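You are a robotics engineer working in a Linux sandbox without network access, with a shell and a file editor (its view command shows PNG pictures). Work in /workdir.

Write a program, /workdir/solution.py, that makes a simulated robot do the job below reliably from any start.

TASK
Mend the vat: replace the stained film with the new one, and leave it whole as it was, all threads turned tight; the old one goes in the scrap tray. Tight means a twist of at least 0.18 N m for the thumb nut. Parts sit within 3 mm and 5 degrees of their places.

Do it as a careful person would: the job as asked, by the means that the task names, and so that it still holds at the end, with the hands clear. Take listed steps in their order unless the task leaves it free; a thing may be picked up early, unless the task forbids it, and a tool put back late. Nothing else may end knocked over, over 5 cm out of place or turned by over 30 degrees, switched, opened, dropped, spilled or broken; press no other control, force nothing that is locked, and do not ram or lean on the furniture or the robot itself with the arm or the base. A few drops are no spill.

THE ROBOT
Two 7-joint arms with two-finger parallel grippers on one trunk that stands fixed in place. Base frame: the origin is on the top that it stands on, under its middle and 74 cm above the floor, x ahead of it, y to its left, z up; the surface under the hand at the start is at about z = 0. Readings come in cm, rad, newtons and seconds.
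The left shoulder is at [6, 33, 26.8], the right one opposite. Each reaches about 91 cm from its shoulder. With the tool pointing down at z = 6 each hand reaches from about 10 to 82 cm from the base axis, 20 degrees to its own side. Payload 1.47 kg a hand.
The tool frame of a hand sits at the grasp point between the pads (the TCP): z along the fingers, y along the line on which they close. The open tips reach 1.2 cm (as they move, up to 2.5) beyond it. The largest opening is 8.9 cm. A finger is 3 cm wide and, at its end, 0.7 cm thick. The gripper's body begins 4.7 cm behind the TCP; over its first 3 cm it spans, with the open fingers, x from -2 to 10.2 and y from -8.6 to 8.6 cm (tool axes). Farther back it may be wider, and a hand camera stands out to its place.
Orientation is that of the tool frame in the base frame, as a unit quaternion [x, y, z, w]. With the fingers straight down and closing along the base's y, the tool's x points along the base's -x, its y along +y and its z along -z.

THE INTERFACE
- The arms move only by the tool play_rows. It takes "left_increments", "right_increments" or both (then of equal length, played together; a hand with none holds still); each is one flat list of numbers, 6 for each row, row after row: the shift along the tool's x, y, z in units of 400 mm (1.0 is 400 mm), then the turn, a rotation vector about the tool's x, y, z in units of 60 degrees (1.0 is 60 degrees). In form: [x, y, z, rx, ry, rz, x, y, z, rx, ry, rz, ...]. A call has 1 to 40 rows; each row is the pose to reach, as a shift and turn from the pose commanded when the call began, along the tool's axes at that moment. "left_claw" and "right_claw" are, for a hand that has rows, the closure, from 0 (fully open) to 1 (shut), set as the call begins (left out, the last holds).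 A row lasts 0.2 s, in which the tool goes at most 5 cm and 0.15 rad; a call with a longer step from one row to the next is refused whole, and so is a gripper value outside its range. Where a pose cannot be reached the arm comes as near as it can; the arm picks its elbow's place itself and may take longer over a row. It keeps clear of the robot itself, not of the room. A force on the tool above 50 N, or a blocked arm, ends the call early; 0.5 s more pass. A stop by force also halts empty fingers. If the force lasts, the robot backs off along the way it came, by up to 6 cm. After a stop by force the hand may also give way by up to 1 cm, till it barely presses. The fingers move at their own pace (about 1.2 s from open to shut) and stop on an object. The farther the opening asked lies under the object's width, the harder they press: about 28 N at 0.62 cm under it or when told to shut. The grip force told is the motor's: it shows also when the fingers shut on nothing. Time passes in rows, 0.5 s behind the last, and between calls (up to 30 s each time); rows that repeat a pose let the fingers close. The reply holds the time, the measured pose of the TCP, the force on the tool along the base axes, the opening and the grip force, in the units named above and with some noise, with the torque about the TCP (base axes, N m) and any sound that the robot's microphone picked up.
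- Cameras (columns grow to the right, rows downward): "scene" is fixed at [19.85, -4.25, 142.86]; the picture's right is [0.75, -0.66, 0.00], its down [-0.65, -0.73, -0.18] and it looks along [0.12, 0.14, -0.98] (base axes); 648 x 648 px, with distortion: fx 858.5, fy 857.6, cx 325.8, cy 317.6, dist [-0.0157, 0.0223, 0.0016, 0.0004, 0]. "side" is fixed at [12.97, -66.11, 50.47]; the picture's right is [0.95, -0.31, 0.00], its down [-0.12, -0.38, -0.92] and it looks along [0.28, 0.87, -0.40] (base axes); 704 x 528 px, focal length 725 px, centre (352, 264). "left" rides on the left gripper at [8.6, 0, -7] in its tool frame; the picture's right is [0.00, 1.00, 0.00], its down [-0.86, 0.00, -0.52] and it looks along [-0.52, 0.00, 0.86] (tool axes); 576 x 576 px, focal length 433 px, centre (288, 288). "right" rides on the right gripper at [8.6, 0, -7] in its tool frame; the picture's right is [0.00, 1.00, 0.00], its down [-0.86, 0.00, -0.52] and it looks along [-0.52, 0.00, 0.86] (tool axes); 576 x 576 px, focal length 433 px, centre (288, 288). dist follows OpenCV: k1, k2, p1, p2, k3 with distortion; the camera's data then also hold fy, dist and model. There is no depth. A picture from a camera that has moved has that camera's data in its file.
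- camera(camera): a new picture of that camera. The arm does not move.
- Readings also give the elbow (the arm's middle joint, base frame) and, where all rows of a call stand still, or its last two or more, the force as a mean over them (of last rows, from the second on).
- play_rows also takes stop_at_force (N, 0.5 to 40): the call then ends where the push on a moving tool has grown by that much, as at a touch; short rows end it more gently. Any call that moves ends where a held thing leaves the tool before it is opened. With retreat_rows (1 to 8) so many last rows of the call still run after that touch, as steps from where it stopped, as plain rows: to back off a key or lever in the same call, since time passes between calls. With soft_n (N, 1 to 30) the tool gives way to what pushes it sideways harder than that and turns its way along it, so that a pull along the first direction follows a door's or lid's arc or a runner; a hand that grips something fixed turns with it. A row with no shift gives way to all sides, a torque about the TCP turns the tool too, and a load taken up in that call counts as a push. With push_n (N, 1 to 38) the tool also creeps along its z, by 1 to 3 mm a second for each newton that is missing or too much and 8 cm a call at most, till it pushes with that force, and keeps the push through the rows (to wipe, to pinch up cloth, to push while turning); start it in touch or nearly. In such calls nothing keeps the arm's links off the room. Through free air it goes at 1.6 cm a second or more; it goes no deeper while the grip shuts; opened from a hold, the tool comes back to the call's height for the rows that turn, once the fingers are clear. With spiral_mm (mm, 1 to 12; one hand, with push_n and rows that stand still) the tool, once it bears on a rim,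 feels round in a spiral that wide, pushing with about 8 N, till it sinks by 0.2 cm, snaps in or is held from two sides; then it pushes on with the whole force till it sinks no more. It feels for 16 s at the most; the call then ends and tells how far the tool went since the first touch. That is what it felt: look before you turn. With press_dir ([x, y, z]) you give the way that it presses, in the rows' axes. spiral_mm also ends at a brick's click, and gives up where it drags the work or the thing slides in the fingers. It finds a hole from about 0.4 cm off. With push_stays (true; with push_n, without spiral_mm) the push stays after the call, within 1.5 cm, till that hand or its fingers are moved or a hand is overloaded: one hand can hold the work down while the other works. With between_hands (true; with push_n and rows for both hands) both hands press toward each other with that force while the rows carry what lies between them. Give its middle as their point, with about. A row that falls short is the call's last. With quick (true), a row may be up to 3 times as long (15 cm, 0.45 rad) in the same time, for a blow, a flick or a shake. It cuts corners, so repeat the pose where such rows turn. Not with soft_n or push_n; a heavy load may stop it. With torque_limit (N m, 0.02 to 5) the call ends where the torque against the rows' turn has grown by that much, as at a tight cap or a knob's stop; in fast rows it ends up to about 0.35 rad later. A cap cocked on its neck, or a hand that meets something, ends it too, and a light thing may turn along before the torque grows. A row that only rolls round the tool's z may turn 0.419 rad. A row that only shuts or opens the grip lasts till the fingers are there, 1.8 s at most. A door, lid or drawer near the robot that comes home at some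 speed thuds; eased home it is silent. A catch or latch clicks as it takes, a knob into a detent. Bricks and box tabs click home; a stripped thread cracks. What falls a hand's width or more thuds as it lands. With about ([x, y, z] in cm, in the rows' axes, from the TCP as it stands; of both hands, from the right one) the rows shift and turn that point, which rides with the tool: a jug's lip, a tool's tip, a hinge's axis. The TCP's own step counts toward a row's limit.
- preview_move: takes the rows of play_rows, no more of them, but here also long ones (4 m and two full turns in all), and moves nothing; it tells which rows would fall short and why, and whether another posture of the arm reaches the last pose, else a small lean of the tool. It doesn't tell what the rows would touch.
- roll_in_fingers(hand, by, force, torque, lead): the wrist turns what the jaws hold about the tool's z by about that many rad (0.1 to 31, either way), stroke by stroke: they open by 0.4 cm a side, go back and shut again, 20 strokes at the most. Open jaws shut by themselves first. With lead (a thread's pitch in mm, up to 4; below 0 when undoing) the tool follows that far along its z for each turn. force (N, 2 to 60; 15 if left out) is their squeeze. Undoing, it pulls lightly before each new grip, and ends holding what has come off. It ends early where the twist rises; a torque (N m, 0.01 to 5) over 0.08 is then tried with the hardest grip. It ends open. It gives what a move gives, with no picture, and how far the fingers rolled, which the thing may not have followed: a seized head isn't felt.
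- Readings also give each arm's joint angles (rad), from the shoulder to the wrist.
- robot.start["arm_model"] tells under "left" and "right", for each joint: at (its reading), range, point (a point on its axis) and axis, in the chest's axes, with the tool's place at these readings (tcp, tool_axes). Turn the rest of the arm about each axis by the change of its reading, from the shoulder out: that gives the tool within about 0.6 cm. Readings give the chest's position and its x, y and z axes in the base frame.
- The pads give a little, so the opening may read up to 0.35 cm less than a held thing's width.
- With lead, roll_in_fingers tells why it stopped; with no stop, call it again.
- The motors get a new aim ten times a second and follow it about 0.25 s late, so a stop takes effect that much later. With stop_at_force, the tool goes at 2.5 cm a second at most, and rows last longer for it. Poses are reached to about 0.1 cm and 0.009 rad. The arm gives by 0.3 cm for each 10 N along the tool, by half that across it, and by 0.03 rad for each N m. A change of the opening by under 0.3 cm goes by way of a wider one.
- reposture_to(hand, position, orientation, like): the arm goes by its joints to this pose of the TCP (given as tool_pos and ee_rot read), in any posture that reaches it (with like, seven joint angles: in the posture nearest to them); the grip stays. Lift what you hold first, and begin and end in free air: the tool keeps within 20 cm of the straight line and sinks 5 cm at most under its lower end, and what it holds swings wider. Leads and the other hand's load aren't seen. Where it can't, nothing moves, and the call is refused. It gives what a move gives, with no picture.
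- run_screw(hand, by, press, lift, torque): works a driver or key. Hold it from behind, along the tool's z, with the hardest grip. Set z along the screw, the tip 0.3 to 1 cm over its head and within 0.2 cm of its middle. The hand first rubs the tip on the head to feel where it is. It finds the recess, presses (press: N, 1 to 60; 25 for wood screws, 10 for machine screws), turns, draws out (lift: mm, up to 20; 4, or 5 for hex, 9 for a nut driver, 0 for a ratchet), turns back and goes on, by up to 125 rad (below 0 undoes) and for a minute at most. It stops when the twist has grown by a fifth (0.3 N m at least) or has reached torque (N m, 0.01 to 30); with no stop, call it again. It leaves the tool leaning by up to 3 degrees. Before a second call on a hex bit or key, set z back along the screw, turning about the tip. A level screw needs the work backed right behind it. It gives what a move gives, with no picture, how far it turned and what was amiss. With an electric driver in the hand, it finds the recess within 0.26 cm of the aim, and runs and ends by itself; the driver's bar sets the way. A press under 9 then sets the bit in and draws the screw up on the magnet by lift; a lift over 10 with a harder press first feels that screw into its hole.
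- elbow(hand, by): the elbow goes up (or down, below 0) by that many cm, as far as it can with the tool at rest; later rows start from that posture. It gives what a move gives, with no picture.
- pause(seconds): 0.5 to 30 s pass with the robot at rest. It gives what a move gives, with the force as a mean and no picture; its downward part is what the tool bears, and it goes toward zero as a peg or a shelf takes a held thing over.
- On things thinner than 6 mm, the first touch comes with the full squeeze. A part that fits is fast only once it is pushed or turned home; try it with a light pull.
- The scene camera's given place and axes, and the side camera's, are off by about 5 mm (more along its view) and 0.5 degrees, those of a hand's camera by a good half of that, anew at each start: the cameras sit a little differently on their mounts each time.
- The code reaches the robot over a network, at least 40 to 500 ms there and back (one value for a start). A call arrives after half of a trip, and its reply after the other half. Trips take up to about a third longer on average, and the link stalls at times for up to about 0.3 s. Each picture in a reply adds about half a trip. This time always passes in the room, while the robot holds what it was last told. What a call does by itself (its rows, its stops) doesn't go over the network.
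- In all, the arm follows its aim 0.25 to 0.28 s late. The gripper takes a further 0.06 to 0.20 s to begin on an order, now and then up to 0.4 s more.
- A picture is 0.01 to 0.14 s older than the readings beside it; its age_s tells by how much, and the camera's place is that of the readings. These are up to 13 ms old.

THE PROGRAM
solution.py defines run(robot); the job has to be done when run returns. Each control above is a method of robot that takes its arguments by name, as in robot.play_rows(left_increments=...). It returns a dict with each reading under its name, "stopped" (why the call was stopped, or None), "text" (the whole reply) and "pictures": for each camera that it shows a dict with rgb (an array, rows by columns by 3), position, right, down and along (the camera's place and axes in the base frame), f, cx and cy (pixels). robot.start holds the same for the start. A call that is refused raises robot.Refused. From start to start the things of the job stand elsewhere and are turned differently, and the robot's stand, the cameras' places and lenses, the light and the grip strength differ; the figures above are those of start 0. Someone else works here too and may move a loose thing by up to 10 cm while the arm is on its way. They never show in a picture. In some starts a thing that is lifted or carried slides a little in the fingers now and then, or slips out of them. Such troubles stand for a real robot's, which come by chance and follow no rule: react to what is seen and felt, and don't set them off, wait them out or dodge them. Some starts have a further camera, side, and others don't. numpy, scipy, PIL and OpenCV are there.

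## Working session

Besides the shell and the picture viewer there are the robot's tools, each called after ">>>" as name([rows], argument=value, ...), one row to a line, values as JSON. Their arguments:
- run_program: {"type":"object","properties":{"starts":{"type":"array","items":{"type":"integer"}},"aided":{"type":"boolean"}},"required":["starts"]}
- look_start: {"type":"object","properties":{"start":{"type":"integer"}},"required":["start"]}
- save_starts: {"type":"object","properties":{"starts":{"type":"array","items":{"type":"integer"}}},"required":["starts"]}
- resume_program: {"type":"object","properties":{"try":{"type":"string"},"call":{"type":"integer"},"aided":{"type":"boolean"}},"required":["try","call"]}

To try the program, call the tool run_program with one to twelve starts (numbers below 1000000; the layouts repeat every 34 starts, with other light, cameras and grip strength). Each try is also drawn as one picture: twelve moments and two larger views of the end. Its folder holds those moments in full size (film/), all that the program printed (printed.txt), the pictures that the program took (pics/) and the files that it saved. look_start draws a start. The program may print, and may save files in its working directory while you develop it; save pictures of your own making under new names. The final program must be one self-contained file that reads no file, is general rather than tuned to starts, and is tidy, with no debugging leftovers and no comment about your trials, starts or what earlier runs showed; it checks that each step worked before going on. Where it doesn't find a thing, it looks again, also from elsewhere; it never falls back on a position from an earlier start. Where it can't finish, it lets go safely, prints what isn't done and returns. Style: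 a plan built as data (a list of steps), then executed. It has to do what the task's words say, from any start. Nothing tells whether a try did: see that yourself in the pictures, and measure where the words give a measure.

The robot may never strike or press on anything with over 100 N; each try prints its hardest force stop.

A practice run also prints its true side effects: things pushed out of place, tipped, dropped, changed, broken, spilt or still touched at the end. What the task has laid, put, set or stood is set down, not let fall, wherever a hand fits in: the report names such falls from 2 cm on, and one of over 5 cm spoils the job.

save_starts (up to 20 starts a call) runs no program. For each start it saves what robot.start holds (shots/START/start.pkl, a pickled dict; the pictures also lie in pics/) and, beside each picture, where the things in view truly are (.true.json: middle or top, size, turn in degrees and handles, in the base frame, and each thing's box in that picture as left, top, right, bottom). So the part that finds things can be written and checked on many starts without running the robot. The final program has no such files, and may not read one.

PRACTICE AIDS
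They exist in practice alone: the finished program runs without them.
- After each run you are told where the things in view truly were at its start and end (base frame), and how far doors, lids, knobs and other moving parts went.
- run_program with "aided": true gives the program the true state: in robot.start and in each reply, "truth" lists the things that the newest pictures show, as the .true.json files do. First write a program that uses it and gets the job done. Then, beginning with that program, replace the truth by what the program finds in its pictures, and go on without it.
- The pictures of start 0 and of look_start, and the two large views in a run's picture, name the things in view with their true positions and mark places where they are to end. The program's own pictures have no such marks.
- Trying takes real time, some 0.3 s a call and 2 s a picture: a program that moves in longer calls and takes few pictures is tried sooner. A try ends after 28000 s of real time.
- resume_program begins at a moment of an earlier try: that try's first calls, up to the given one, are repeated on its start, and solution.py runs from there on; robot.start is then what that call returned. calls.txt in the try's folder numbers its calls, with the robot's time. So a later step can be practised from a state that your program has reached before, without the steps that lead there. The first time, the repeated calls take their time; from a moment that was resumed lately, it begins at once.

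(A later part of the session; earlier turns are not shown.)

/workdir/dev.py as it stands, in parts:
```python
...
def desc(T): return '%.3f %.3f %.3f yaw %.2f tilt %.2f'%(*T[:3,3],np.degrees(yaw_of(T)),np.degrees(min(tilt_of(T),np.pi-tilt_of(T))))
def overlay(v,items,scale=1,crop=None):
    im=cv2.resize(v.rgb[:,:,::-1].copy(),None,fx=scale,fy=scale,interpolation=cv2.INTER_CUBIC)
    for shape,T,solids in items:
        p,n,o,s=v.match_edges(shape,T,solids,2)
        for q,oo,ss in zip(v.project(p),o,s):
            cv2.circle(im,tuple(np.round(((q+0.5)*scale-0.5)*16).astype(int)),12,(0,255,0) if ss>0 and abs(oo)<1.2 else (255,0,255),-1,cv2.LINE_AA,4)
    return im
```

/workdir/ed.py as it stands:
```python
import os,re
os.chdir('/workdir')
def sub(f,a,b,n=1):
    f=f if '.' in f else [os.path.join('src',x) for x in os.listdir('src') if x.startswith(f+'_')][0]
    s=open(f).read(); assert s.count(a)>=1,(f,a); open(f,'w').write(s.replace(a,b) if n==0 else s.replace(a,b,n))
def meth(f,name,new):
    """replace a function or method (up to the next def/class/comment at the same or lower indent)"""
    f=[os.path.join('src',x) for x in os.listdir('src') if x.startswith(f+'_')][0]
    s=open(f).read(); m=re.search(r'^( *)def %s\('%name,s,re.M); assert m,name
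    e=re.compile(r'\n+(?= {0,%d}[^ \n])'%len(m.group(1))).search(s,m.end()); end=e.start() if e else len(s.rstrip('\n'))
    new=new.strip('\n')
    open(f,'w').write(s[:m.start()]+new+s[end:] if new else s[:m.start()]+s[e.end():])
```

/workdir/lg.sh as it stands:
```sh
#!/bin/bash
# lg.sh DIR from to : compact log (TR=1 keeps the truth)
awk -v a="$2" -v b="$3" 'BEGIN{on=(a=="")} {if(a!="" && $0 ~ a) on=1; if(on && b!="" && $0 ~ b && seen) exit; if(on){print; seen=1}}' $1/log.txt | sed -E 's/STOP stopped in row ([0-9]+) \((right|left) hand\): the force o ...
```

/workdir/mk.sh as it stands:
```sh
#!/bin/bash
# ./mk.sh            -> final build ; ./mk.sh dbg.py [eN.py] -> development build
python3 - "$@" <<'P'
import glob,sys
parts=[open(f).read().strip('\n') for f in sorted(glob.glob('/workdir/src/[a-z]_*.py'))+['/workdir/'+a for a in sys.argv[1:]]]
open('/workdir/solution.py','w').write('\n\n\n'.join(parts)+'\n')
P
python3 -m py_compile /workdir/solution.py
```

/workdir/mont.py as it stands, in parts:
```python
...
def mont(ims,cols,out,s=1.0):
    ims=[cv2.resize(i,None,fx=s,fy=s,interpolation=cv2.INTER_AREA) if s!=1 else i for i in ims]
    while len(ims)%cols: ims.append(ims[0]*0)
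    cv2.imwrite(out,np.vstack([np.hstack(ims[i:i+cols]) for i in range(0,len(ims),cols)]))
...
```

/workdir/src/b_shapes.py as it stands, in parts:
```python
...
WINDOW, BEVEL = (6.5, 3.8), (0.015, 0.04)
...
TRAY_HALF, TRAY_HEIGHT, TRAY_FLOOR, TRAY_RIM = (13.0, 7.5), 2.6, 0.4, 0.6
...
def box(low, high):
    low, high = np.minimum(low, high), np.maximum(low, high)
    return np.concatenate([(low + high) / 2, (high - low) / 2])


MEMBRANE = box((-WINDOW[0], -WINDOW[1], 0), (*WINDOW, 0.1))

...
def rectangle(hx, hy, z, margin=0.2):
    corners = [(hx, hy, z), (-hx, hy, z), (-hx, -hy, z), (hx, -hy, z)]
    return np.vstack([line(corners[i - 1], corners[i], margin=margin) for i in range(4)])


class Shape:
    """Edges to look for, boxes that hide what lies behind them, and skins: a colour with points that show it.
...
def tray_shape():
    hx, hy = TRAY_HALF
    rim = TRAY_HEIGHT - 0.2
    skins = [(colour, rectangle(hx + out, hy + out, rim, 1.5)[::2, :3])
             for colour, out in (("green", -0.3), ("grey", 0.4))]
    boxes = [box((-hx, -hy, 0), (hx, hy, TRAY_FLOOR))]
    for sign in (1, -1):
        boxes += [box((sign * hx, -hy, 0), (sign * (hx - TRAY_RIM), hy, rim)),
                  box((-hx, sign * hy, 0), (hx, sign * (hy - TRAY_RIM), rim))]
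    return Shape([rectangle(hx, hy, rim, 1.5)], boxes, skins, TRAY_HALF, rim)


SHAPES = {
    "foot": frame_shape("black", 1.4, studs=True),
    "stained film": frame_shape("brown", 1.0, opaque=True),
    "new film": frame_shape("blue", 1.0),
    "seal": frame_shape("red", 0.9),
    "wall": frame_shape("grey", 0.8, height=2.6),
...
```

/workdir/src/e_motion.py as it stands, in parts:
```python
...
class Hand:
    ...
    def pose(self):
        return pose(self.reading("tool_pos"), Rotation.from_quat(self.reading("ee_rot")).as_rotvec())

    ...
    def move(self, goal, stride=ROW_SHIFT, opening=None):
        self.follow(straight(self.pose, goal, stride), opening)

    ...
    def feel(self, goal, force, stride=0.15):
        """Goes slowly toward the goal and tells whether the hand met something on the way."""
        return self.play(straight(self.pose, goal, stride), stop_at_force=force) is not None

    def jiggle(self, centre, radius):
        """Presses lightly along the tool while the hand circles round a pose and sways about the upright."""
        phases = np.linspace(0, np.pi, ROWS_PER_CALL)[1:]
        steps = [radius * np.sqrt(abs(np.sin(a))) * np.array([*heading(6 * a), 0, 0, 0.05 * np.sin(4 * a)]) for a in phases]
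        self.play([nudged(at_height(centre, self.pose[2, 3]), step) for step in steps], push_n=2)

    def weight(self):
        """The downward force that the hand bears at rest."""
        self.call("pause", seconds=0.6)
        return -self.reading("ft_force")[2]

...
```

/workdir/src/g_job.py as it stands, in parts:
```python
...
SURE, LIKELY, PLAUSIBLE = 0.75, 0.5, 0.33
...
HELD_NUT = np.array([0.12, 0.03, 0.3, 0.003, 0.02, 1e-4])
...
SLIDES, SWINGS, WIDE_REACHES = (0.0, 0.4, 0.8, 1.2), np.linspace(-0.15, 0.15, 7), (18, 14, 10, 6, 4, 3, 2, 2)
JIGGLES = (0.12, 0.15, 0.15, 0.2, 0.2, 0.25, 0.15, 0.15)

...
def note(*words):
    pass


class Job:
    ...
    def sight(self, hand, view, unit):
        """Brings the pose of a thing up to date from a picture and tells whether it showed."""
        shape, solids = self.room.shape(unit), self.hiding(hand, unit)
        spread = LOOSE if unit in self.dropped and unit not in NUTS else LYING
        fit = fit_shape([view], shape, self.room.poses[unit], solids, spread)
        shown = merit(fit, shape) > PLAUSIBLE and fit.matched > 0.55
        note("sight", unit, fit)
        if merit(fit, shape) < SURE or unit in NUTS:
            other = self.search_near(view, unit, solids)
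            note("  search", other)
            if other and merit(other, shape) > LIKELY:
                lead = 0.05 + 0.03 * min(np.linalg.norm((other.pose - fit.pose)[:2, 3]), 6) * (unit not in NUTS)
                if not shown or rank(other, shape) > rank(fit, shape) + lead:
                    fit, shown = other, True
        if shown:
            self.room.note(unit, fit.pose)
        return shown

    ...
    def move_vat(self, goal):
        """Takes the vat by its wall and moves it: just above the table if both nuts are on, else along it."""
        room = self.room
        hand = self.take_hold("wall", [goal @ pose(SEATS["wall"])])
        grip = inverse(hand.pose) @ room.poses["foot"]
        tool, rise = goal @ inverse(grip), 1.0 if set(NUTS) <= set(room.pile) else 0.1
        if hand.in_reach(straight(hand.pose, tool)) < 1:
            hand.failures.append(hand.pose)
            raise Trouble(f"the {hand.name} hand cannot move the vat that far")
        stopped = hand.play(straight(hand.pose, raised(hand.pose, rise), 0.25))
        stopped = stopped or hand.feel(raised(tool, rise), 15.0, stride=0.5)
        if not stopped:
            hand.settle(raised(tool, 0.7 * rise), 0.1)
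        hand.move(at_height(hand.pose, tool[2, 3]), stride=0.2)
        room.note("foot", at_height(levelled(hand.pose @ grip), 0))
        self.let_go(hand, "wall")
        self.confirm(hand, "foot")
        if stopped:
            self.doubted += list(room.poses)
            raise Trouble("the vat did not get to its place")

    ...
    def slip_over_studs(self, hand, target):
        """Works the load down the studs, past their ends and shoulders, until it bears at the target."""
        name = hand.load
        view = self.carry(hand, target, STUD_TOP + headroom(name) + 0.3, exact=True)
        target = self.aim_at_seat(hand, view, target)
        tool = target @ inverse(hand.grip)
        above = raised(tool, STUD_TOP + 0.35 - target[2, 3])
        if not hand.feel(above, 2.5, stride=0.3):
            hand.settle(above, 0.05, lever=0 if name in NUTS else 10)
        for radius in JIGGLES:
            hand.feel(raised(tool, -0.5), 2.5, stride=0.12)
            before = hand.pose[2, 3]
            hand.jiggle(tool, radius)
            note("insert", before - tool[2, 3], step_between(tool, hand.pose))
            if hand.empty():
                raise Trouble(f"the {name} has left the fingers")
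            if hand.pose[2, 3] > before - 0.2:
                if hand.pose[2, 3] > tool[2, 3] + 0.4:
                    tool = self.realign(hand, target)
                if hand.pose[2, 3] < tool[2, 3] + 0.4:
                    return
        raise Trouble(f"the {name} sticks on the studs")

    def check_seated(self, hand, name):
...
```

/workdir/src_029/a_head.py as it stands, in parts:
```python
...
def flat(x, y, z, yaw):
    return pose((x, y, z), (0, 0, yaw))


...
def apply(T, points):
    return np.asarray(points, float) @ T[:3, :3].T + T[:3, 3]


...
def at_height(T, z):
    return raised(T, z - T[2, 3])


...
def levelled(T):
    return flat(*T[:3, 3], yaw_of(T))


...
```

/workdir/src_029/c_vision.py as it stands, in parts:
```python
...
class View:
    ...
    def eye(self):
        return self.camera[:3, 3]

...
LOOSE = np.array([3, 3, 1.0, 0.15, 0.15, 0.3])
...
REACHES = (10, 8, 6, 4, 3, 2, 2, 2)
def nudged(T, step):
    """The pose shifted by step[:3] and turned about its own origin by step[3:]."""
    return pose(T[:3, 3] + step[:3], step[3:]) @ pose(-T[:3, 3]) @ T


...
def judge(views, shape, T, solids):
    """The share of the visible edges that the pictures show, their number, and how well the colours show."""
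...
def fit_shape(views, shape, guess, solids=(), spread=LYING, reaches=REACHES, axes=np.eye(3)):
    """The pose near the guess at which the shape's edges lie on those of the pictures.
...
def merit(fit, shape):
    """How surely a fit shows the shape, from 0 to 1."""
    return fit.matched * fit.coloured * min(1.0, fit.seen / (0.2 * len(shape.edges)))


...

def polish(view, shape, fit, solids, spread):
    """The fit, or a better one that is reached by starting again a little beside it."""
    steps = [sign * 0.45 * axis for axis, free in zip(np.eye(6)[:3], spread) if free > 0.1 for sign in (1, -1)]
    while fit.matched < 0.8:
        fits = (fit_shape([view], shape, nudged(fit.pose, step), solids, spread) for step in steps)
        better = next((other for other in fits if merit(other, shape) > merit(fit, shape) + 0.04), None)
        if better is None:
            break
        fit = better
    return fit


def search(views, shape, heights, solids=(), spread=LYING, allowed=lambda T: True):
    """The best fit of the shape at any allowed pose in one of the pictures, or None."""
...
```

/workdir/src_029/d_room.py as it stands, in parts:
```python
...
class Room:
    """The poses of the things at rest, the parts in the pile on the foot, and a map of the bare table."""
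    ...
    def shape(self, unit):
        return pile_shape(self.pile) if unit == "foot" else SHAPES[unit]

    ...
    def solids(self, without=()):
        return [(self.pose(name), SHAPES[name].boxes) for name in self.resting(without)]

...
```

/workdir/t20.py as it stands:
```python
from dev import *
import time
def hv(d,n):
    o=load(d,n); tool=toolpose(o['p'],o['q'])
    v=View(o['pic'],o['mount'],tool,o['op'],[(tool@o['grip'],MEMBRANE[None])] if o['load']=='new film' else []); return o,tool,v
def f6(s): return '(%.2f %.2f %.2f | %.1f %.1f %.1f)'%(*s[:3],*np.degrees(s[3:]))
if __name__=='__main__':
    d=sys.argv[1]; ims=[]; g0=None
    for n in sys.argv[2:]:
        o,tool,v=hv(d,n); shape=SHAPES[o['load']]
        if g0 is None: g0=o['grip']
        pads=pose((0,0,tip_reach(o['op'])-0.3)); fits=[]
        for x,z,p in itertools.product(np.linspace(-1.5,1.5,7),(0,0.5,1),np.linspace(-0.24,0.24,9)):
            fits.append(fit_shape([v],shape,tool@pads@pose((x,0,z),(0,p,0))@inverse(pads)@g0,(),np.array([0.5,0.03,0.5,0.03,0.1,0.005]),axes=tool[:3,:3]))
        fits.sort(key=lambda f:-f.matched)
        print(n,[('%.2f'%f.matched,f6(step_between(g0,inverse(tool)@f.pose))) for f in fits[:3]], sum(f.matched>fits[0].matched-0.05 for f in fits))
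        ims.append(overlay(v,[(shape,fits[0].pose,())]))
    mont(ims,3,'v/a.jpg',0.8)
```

```bash
cd /workdir && cat > t24.py <<'EOF'
from t20 import *
d=sys.argv[1]; ims=[]; T=flat(*map(float,sys.argv[2].split(',')))
for n in sys.argv[3:]:
    o,tool,v=hv(d,n); r=Room(); r.poses=o['poses']; r.pile=o['pile']
    so=r.solids(without=['tray'])+([(tool@o['grip'],SHAPES[o['load']].boxes)] if o['load'] else [])
    f=judge([v],SHAPES['tray'],T,so); print(n,f[1:])
    ims.append(overlay(v,[(SHAPES['tray'],T,so)],1.0))
mont(ims,3,'v/a.jpg',0.85)
EOF
python3 t24.py runs/030_start114 34.6,14.5,0,0 26 29 30 32 37 38; ./lg.sh runs/030_start106 "STEP make room" "STEP take off" | sed -E 's/ J \[.*\]//' | cut -c1-150 | grep -A22 "did not arrive" | tail -20
```

```text
26 (np.float64(0.7046413502109705), 232, np.float32(0.9974576))
29 (np.float64(0.4461538461538462), 60, np.float32(0.97348905))
30 (np.float64(0.2037037037037037), 103, np.float32(0.7936331))
32 (np.float64(0.6491228070175439), 52, np.float32(0.88552463))
37 (np.float64(0.5283018867924528), 48, np.float32(0.98245347))
38 (np.float64(0.4230769230769231), 73, np.float32(0.840502))
TROUBLE the right hand did not arrive: it fell short
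97.0 r play1 claw=0.74 p [23.46,-5.98,6.81] psi 89.03 tilt 1.1 F [0.2,0.4,-0.3] T [0.03,-0.01,-0.01] op 2.29/0
100.0 r play11 force=15.0 p [23.43,-6.22,10.78] psi 89.52 tilt 0.8 F [0.0,-0.4,0.5] T [0.01,-0.02,-0.04] op 2.29/0
move to <18.12 -7.22 0.00 y97.1 t0.0>
103.1 r play7 claw=0.75 p [25.56,-10.15,14.53] psi 66.90 tilt 0.1 F [-0.1,-0.3,0.1] T [0.04,0.0,0.04] op 2.29/0
[pic 11 right]
sight foot <21.02 -10.19 0.00 y66.6 t0.0> m0.26 n1335 c0.56
search <19.21 -3.96 0.00 y89.2 t0.0> m0.65 n763 c0.72
TROUBLE the foot is not where it was
108.6 r play1 claw=0.6 p [25.56,-10.15,14.52] psi 67.00 tilt 0.1 F [0.2,-0.2,-0.2] T [-0.01,-0.02,-0.03] op 3.58/0
109.6 r play1 force=15.0 p [25.56,-10.15,14.52] psi 67.00 tilt 0.1 F [0.8,0.1,0.1] T [-0.01,0.0,0.01] op 3.58/0
111.8 r play6 claw=0.0 p [23.37,-7.04,25.57] psi 56.68 tilt 14.4 F [-0.3,0.4,0.0] T [-0.01,0.02,-0.03] op 8.83/0
[pic 12 right]
sight foot <21.01 -10.19 0.00 y67.2 t0.0> m0.29 n1449 c0.45
search <19.16 -8.23 0.00 y89.2 t0.0> m0.95 n1524 c0.95
```

View /workdir/v/a.jpg

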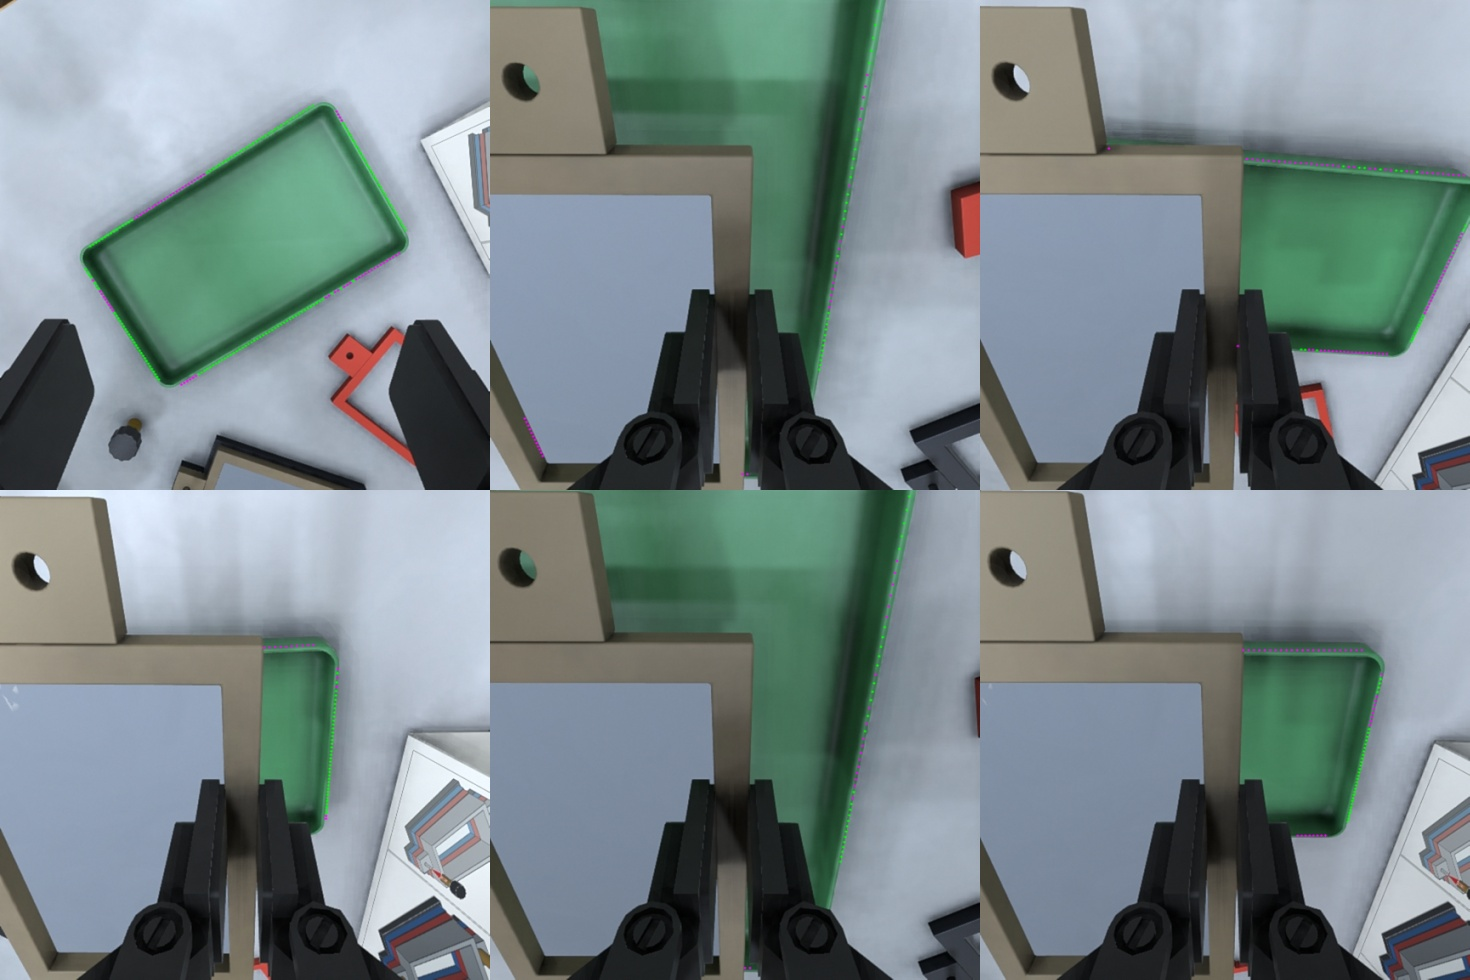

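```bash
cd /workdir && ./lg.sh runs/030_start114 "STEP screw on the second" "STEP tighten" | sed -E 's/ J \[.*\]//; s/ psi [-0-9.]+//; s/ T \[[^]]*\]//' | cut -c1-130 | grep -v "claw=0\.[58]\|^sweep\|search\|force=2.5\|push_n" | head -80
```

```text
STEP screw on the second nut
[pic 63 right]
sight second nut <42.00 -24.06 0.00 y22.5 t0.0> m0.85 n121 c0.89
833.7 r play2  p [42.02,-24.08,10.76] tilt 0.4 F [0.8,0.1,0.0] op 4.01/0
838.5 r play20 force=4.0 p [41.97,-24.08,4.81] tilt 0.2 F [1.1,0.3,-0.5] op 4.01/0
839.8 r play2  p [41.96,-24.08,4.74] tilt 0.2 F [0.0,-0.3,1.0] op 4.01/0
842.9 r play3 force=9.0 p [42.02,-24.15,6.16] tilt 0.3 F [0.5,-0.2,-0.2] op 2.69/25
[pic 64 right]
held second nut <42.05 -24.09 1.52 y22.7 t0.4> m0.84 n141 c0.85 (0.03 -0.04 -0.08 | -0.03 -0.66 -0.00)
846.5 r play8  p [29.18,-16.59,11.19] tilt 0.5 F [0.4,0.9,-0.7] op 2.69/25
[pic 65 right]
held second nut <29.38 -16.47 6.55 y35.2 t1.5> m0.88 n142 c0.84 (0.17 0.05 -0.00 | -0.01 1.73 -0.00)
sight foot <23.85 -9.33 0.01 y127.0 t0.0> m0.63 n643 c0.99
foot alone <23.86 -9.33 0.01 y127.0 t0.0> m0.57 n185 c0.97 (0.01 0.00 0.00 | -0.00 0.00 -0.01)
850.6 r play2  p [29.2,-16.54,9.94] tilt 1.4 F [0.4,0.2,-0.2] op 2.69/25
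852.0 r play2  p [29.08,-16.61,10.05] tilt 1.2 F [0.3,-0.5,-0.2] op 2.69/26
853.2 r play2  p [29.16,-16.64,9.91] tilt 0.9 F [0.0,0.5,-0.4] op 2.69/25
854.5 r play2  p [29.18,-16.51,10.04] tilt 1.1 F [0.0,0.9,-0.5] op 2.69/25
855.8 r play2  p [29.18,-16.62,10.0] tilt 1.2 F [-0.6,0.7,0.5] op 2.69/25
insert 0.91 (0.04 -0.01 0.91 | -0.14 0.19 -0.20)
[pic 66 right]
held second nut <29.19 -16.61 5.09 y33.4 t1.2> m0.83 n142 c0.85 (-0.12 -0.00 0.02 | -0.03 -0.95 -0.00)
864.4 r play1 force=4.0 p [29.18,-16.53,9.74] tilt 0.2 F [0.5,0.2,0.2] op 2.69/25
insert 0.88 (-0.04 -0.04 0.87 | 0.22 -0.07 0.27)
[pic 67 right]
held second nut <29.24 -16.54 5.06 y33.8 t0.2> m0.84 n142 c0.85 (0.00 0.01 0.00 | 0.00 -0.31 -0.00)
insert 0.86 (-0.03 -0.01 0.86 | 0.04 -0.17 0.05)
[pic 68 right]
held second nut <29.23 -16.52 5.07 y33.6 t0.2> m0.86 n142 c0.85 (-0.00 -0.02 -0.01 | -0.02 -0.03 0.00)
insert 0.87 (0.02 -0.05 0.87 | -0.28 -0.00 -0.09)
[pic 69 right]
held second nut <29.28 -16.58 5.07 y33.5 t0.4> m0.84 n142 c0.85 (-0.00 -0.02 -0.00 | -0.03 -0.13 -0.00)
insert 0.87 (0.02 0.03 0.86 | 0.38 -0.04 -0.09)
[pic 70 right]
held second nut <29.32 -16.48 5.08 y33.5 t0.5> m0.84 n142 c0.85 (0.01 0.03 -0.02 | 0.02 0.13 0.00)
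insert 0.88 (-0.05 0.07 0.90 | -0.29 -0.02 -0.09)
[pic 71 right]
held second nut <29.21 -16.51 5.12 y33.5 t0.3> m0.86 n142 c0.85 (-0.02 0.03 -0.02 | -0.02 0.05 -0.00)
insert 0.92 (-0.02 -0.12 0.92 | 0.23 -0.15 0.05)
[pic 72 right]
held second nut <29.26 -16.61 5.09 y33.6 t0.3> m0.84 n142 c0.85 (0.01 -0.01 0.03 | -0.03 0.07 0.00)
insert 0.89 (-0.01 -0.10 0.89 | -0.19 0.01 -0.31)
[pic 73 right]
held second nut <29.24 -16.63 5.10 y33.2 t0.2> m0.86 n142 c0.83 (-0.01 -0.02 -0.00 | -0.04 0.02 -0.00)
TROUBLE the second nut sticks on the studs
917.5 r play5 force=15.0 p [29.23,-16.6,11.91] tilt 0.2 F [0.7,-0.6,-0.4] op 2.69/26
919.4 r play3  p [29.23,-16.58,11.18] tilt 0.2 F [-0.6,-1.0,0.3] op 2.69/25
[pic 74 right]
held second nut <29.43 -16.43 6.61 y35.2 t1.8> m0.87 n142 c0.84 (0.20 0.02 -0.07 | -0.06 1.97 -0.00)
sight foot <23.90 -9.29 0.01 y126.9 t0.0> m0.64 n644 c0.99
foot alone <23.89 -9.31 0.01 y127.0 t0.0> m0.54 n186 c0.97 (-0.00 -0.01 0.00 | -0.00 0.00 0.15)
924.7 r play2  p [29.23,-16.57,9.88] tilt 1.9 F [0.2,0.0,-1.1] op 2.69/25
insert 1.00 (-0.02 -0.04 0.97 | -0.12 0.29 -0.32)
[pic 75 right]
held second nut <29.16 -16.62 5.12 y35.1 t1.5> m0.88 n142 c0.85 (-0.13 -0.00 0.05 | -0.05 -1.20 -0.00)
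933.3 r play1 force=4.0 p [29.22,-16.49,9.74] tilt 0.8 F [0.1,-0.3,-0.3] op 2.69/26
insert 0.91 (-0.01 -0.08 0.91 | 0.03 -0.40 -0.10)
[pic 76 right]
held second nut <29.30 -16.58 5.09 y35.3 t0.3> m0.84 n142 c0.84 (-0.04 -0.01 0.02 | -0.02 -0.57 -0.00)
insert 0.89 (-0.03 -0.01 0.90 | -0.17 -0.02 0.38)
[pic 77 right]
held second nut <29.29 -16.52 5.09 y35.8 t0.3> m0.86 n142 c0.83 (-0.00 0.01 0.01 | -0.01 -0.20 -0.00)
insert 0.89 (-0.01 -0.05 0.89 | 0.39 0.24 -0.10)
[pic 78 right]
held second nut <29.26 -16.51 5.09 y35.3 t0.4> m0.86 n142 c0.83 (-0.02 -0.01 0.00 | -0.03 0.02 -0.00)
insert 0.89 (-0.06 0.03 0.89 | -0.27 -0.01 -0.31)
[pic 79 right]
held second nut <29.26 -16.46 5.09 y35.1 t0.3> m0.84 n142 c0.84 (0.02 -0.01 -0.00 | -0.02 0.02 -0.00)
insert 0.89 (-0.08 -0.02 0.89 | 0.13 0.21 0.01)
[pic 80 right]
held second nut <29.23 -16.52 5.09 y35.4 t0.2> m0.84 n142 c0.84 (0.01 0.03 -0.00 | 0.00 0.09 0.00)
insert 0.89 (-0.01 -0.05 0.89 | -0.15 0.04 0.16)
[pic 81 right]
held second nut <29.27 -16.57 5.10 y35.5 t0.2> m0.85 n142 c0.84 (-0.03 -0.00 -0.01 | -0.02 -0.01 -0.00)
insert 0.90 (0.04 0.02 0.88 | 0.01 -0.15 0.16)
[pic 82 right]
held second nut <29.38 -16.47 5.08 y35.5 t0.1> m0.84 n142 c0.84 (0.02 0.00 -0.00 | -0.02 -0.08 -0.00)
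TROUBLE the second nut sticks on the studs
986.1 r play5 force=15.0 p [29.29,-16.51,11.96] tilt 0.5 F [0.2,0.0,-0.2] op 2.69/26
booked {wall <41.00 -8.00 0.00 y110.0 t0.0>,seal <29.00 -28.00 0.00 y20.0 t0.0>,second nut <44.00 -23.00 0.00 y0.0 t0.0>,first nut
```

```bash
cd /workdir && ./lg.sh runs/030_start114 "STEP screw on the first" "STEP put the vat" | grep "pic\|foot\|insert\|STEP\|home\|held" | awk '/pic/{p=$2;next}{print p,$0}' | grep -v "^6[6-9]\|^7[0-35-9]\|^8[0-2]" | cut -c1-150; cat > t25.py <<'EOF'
from t20 import *
d=sys.argv[1]; ims=[]
for n in sys.argv[2:]:
    o,tool,v=hv(d,n); r=Room(); r.poses=o['poses']; r.pile=o['pile']
    g=fit_shape([v],SHAPES[o['load']],tool@o['grip'],(),HELD_NUT,axes=tool[:3,:3]) if o['load'] else None
    so=r.solids(without=r.pile)+([(g.pose,SHAPES[o['load']].boxes)] if g else [])
    f=fit_shape([v],r.shape('foot'),r.poses['foot'],so); print(n,f.matched,desc(f.pose),o['pic'].get('age_s'))
    f2=fit_shape([v],r.shape('foot'),f.pose,so,LOOSE); print('   ',f2.matched,desc(f2.pose))
    ims.append(overlay(v,[(r.shape('foot'),f.pose,so)]+([(SHAPES[o['load']],g.pose,())] if g else []),1.3))
mont(ims,2,'v/a.jpg')
EOF
python3 t25.py runs/030_start114 65 74
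```

```text
 STEP screw on the first nut
60 held first nut <16.08 4.94 1.50 y67.2 t0.6> m0.87 n142 c0.87 (-0.01 -0.01 -0.16 | -0.06 -0.58 -0.00)
61 held first nut <18.18 -2.28 6.51 y30.3 t0.6> m0.86 n142 c0.84 (0.02 -0.00 0.03 | -0.02 0.70 0.00)
61 sight foot <23.70 -9.44 0.01 y128.7 t0.0> m0.85 n644 c0.94
61 foot alone <23.71 -9.45 0.01 y128.9 t0.0> m0.65 n193 c0.89 (0.02 -0.00 0.00 | 0.00 0.00 0.13)
61 insert 0.07 (-0.04 0.00 0.07 | -0.15 -0.06 -0.20)
62 sight foot <23.69 -9.55 0.01 y128.6 t0.0> m0.89 n765 c0.91
62 home <18.08 -2.51 3.60 y128.6 t0.0> m0.92 n116 c0.88 (0.00 -0.00 -0.00 | 0.00 -0.00 0.00)
62 STEP screw on the second nut
64 held second nut <42.05 -24.09 1.52 y22.7 t0.4> m0.84 n141 c0.85 (0.03 -0.04 -0.08 | -0.03 -0.66 -0.00)
65 held second nut <29.38 -16.47 6.55 y35.2 t1.5> m0.88 n142 c0.84 (0.17 0.05 -0.00 | -0.01 1.73 -0.00)
65 sight foot <23.85 -9.33 0.01 y127.0 t0.0> m0.63 n643 c0.99
65 foot alone <23.86 -9.33 0.01 y127.0 t0.0> m0.57 n185 c0.97 (0.01 0.00 0.00 | -0.00 0.00 -0.01)
65 insert 0.91 (0.04 -0.01 0.91 | -0.14 0.19 -0.20)
74 held second nut <29.43 -16.43 6.61 y35.2 t1.8> m0.87 n142 c0.84 (0.20 0.02 -0.07 | -0.06 1.97 -0.00)
74 sight foot <23.90 -9.29 0.01 y126.9 t0.0> m0.64 n644 c0.99
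74 foot alone <23.89 -9.31 0.01 y127.0 t0.0> m0.54 n186 c0.97 (-0.00 -0.01 0.00 | -0.00 0.00 0.15)
74 insert 1.00 (-0.02 -0.04 0.97 | -0.12 0.29 -0.32)
83 held second nut <44.08 -22.97 3.96 y22.7 t0.1> m0.86 n142 c0.84 (-0.01 -0.01 -0.01 | -0.02 -0.14 -0.00)
86 held second nut <43.94 -23.06 1.51 y22.5 t0.6> m0.82 n142 c0.86 (-0.05 0.00 -0.10 | 0.00 -0.46 -0.00)
87 held second nut <29.40 -16.44 6.62 y35.4 t1.7> m0.86 n142 c0.84 (0.22 -0.01 -0.07 | -0.07 1.96 -0.00)
87 sight foot <23.90 -9.31 0.01 y128.1 t0.0> m0.75 n663 c0.99
87 foot alone <23.91 -9.33 0.01 y128.3 t0.0> m0.65 n188 c0.97 (0.01 -0.02 0.00 | -0.00 0.00 0.20)
87 insert 0.95 (0.02 0.01 0.94 | 0.11 -0.15 -0.31)
88 held second nut <29.45 -16.44 5.10 y36.3 t1.0> m0.88 n142 c0.85 (-0.10 0.01 0.04 | -0.01 -1.23 -0.00)
88 insert 0.38 (-0.07 -0.11 0.08 | 0.24 0.03 -0.20)
88 insert 0.09 (-0.03 0.03 0.09 | -0.05 0.18 -0.20)
89 sight foot <23.83 -9.19 0.01 y128.0 t0.0> m0.90 n769 c0.92
89 home <29.37 -16.28 3.59 y128.0 t0.0> m0.92 n112 c0.87 (-0.00 -0.00 -0.01 | 0.00 -0.00 0.00)
89 STEP tighten the second nut
90 sight foot <23.89 -9.34 0.01 y128.3 t0.0> m0.88 n978 c0.93
91 sight foot <23.84 -9.38 0.01 y128.3 t0.0> m0.94 n1181 c0.85
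91 STEP tighten the first nut
92 sight foot <23.73 -9.51 0.01 y128.2 t0.0> m0.89 n1231 c0.91
93 sight foot <23.70 -9.51 0.01 y128.1 t0.0> m0.84 n971 c0.93
65 0.6292307692307693 23.849 -9.335 0.006 yaw 126.96 tilt 0.00 0.045
    0.6758409785932722 23.823 -9.306 -0.082 yaw 126.84 tilt 1.34
74 0.6426380368098159 23.899 -9.296 0.006 yaw 126.90 tilt 0.00 0.051
    0.7757847533632287 23.871 -9.338 -0.061 yaw 127.90 tilt 0.99
```

View /workdir/v/a.jpg

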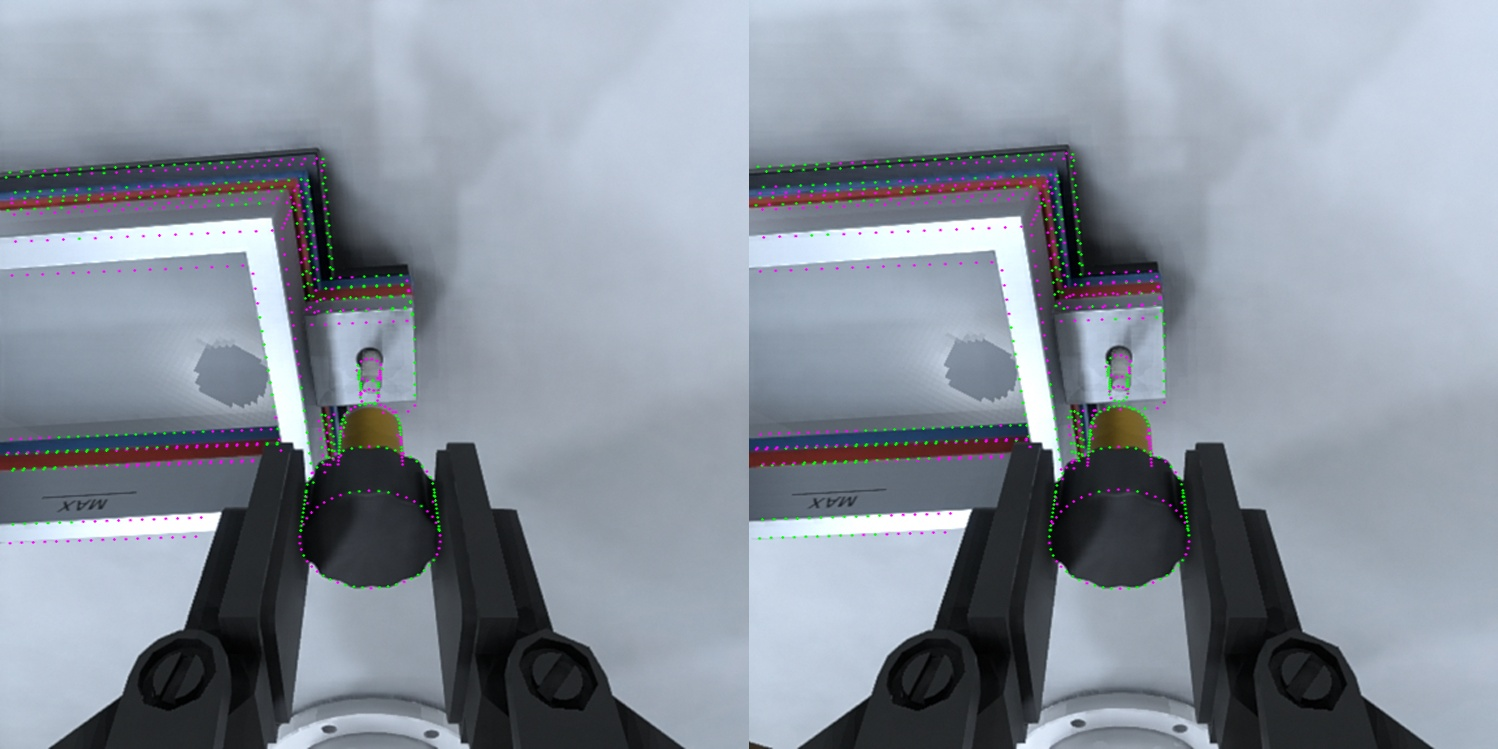

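```bash
cd /workdir && python3 - <<'EOF'
from ed import *
sub('b','MEMBRANE = box((-WINDOW[0], -WINDOW[1], 0), (*WINDOW, 0.1))','MEMBRANE = box((-WINDOW[0] - 0.3, -WINDOW[1] - 0.3, 0), (WINDOW[0] + 0.3, WINDOW[1] + 0.3, 0.1))')
sub('b','return Shape([rectangle(hx, hy, rim, 1.5)], boxes, skins, TRAY_HALF, rim)','return Shape([rectangle(hx, hy, rim, 1.5)], boxes, skins, TRAY_HALF, rim, roughness=0.1)')
EOF
cat > t26.py <<'EOF'
from t20 import *
import collections
cnt=collections.Counter(); tt=[]
for d in sorted(glob.glob('runs/030_start*')+glob.glob('runs/029_start*')):
    L=open(d+'/log.txt').read().split('\n'); pic=None
    for i,l in enumerate(L):
        m=re.match(r'\s*\[pic (\d+)',l)
        if m: pic=m.group(1)
        if l.startswith('foot alone'):
            k=0
            for x in L[i+1:]:
                if x.startswith(('STEP','TROUBLE','sight')): break
                k+=x.startswith('insert')
            o,tool,v=hv(d,pic); r=Room(); r.poses=o['poses']; r.pile=o['pile']; name=o['load']; cnt[(name[-3:],k)]+=1
            so=r.solids(without=r.pile)+[(tool@o['grip'],SHAPES[name].boxes)]; sh=r.shape('foot'); T=r.poses['foot']
            f=fit_shape([v],sh,T,so); t=time.time()
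            fs=[fit_shape([v],sh,f.pose@pose(s),so,reaches=(6,4,3,2,2)) for s in ((0.25,0,0),(-0.25,0,0),(0,0.25,0),(0,-0.25,0))]; tt.append(time.time()-t)
            g=max(fs,key=lambda f:f.matched); e=np.abs(apply(g.pose,[(9,0,0),(-9,0,0)])-apply(f.pose,[(9,0,0),(-9,0,0)])).max()
            if g.matched>f.matched+0.03 or k>3: print(d[5:],pic,name,'jig',k,'m %.2f -> %.2f e %.2f'%(f.matched,g.matched,e))
print(sorted(cnt.items()),np.mean(tt))
EOF
OMP_NUM_THREADS=1 python3 t26.py
```

```text
029_start104 44 new film jig 4 m 0.86 -> 0.79 e 0.17
029_start104 60 second nut jig 4 m 0.85 -> 0.82 e 0.10
029_start105 39 seal jig 8 m 0.94 -> 0.75 e 0.16
029_start110 40 new film jig 4 m 0.50 -> 0.72 e 0.40
029_start110 50 wall jig 8 m 0.88 -> 0.78 e 0.17
029_start110 55 wall jig 8 m 0.63 -> 0.65 e 0.24
029_start110 56 wall jig 8 m 0.67 -> 0.77 e 0.23
030_start114 65 second nut jig 8 m 0.61 -> 0.85 e 0.28
030_start114 74 second nut jig 8 m 0.65 -> 0.72 e 0.24
030_start116 36 new film jig 4 m 0.75 -> 0.68 e 0.11
030_start120 39 seal jig 4 m 0.86 -> 0.72 e 0.11
[(('all', 2), 13), (('all', 3), 10), (('all', 8), 3), (('eal', 1), 3), (('eal', 2), 8), (('eal', 3), 12), (('eal', 4), 1), (('eal', 8), 1), (('ilm', 1), 4), (('ilm', 2), 12), (('ilm', 3), 5), (('ilm', 4), 3), (('nut', 1), 29), (('nut', 2), 14), (('nut', 3), 1), (('nut', 4), 1), (('nut', 8), 2)] 0.3570556757880039
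```

```bash
cd /workdir && cat > p33.py <<'EOF'
from ed import *
meth('c','polish','''
def polish(view, shape, fit, solids, spread):
    """The fit, or a better one that is reached by starting again a little beside it."""
    steps = [size * axis for size in (0.22, -0.22, 0.45, -0.45)
             for axis, free in zip(np.eye(6)[:3], spread) if free > 0.1]
    while fit.matched < 0.8:
        fits = (fit_shape([view], shape, nudged(fit.pose, step), solids, spread, REACHES[2:]) for step in steps)
        better = next((other for other in fits if merit(other, shape) > merit(fit, shape) + 0.04), None)
        if better is None:
            break
        fit = better
    return fit
''')
sub('g','''        shown = merit(fit, shape) > PLAUSIBLE and fit.matched > 0.55
''','''        if merit(fit, shape) > PLAUSIBLE:
            fit = polish(view, shape, fit, solids, spread)
        shown = merit(fit, shape) > PLAUSIBLE and fit.matched > 0.55
''')
sub('g','JIGGLES = (0.12, 0.15, 0.15, 0.2, 0.2, 0.25, 0.15, 0.15)','JIGGLES = (0.12, 0.15, 0.2, 0.3, 0.2)')
sub('g','''        for radius in JIGGLES:
            hand.feel(''','''        radii = list(JIGGLES)
        while radii:
            hand.feel(''')
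sub('g','hand.jiggle(tool, radius)','hand.jiggle(tool, radii[0])')
sub('g','''                if hand.pose[2, 3] < tool[2, 3] + 0.4:
                    return
''','''                if hand.pose[2, 3] < tool[2, 3] + 0.4:
                    return
                radii.pop(0)
''')
sub('g','''        hand.move(at_height(hand.pose, tool[2, 3]), stride=0.2)
        room.note("foot", at_height(levelled(hand.pose @ grip), 0))
''','''        room.note("foot", at_height(levelled(hand.pose @ grip), 0))
        hand.feel(at_height(hand.pose, tool[2, 3] - 0.1), max(hand.weight(), 0) + 1.5, stride=0.15)
''')
EOF
python3 p33.py; cat > t27.py <<'EOF'
from t20 import *
class H: pass
def job_at(o,tool):
    j=Job.__new__(Job); j.room=Room(); j.room.poses=dict(o['poses']); j.room.pile=list(o['pile']); j.dropped=set()
    h=H(); h.pose=tool; h.grip=o['grip']; h.load=o['load']; return j,h
if __name__=='__main__':
  for d in sorted(glob.glob('runs/030_start*')+glob.glob('runs/029_start*')):
    L=open(d+'/log.txt').read().split('\n'); pic=None; T0=None; out=[]
    for i,l in enumerate(L):
        m=re.match(r'\s*\[pic (\d+)',l)
        if m: pic=m.group(1)
        if l.startswith('sight tray'):
            o,tool,v=hv(d,pic); j,h=job_at(o,tool)
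            if T0 is not None: j.room.poses['tray']=T0
            T=j.room.poses['tray']; s=j.sight(h,v,'tray'); T1=j.room.poses['tray']
            if T0 is None: T0=T1
            out.append('%s%s:%s%.2f'%(pic,'L' if o['load'] else '','' if s else 'NO',np.linalg.norm((T1-T)[:2,3])))
    print(d[5:],' '.join(out))
EOF
OMP_NUM_THREADS=1 python3 t27.py
```

```text
029_start102 28:0.49 31L:0.15
029_start103 28:0.28 31L:0.28
029_start104 28:0.10 31L:0.23 32L:0.46 38:0.04
029_start105 28:0.09 31L:0.29
029_start106 35:0.26 38L:0.31
029_start107 26:0.22 29L:0.49
029_start108 33:0.14 36L:0.52
029_start109 26:0.54 29L:0.10
029_start110 33:0.73 36L:0.32 60L:0.95 68:0.61
029_start111 26:0.18 29L:0.11
029_start112 28:1.18 31L:0.16
029_start113 26:0.08 29L:0.43
030_start106 29:0.15 32L:0.47 60:0.07
030_start110 37:0.62 40L:0.29 45:0.27 74:0.29
030_start114 26:0.08 29L:0.48 30L:0.23 31L:0.28 32L:0.11 37L:0.45 38L:0.13 39L:0.47 96:0.11
030_start115 32:0.13 40L:0.17 66:0.22
030_start116 27:0.15 30L:0.34 31L:0.26 32L:0.14 60:0.12
030_start117 36:0.09 39L:0.15 67:0.05
030_start118 28:1.45 31L:0.09 59:0.02
030_start119 26:1.02 29L:0.12 55:0.01
030_start120 28:0.20 31L:0.17 59:0.02
030_start121 26:0.55 29L:0.12 59:0.03
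030_start122 34:0.21 37L:0.04 65:0.01
030_start123 26:0.40 34L:0.21 62:0.12
```

```bash
cd /workdir && ./mk.sh dbg.py && rm -rf src_032 && cp -r src src_032 && df -h /workdir | tail -1
```

```text
/dev/vda        252G  8.7G   73G  11% /
```

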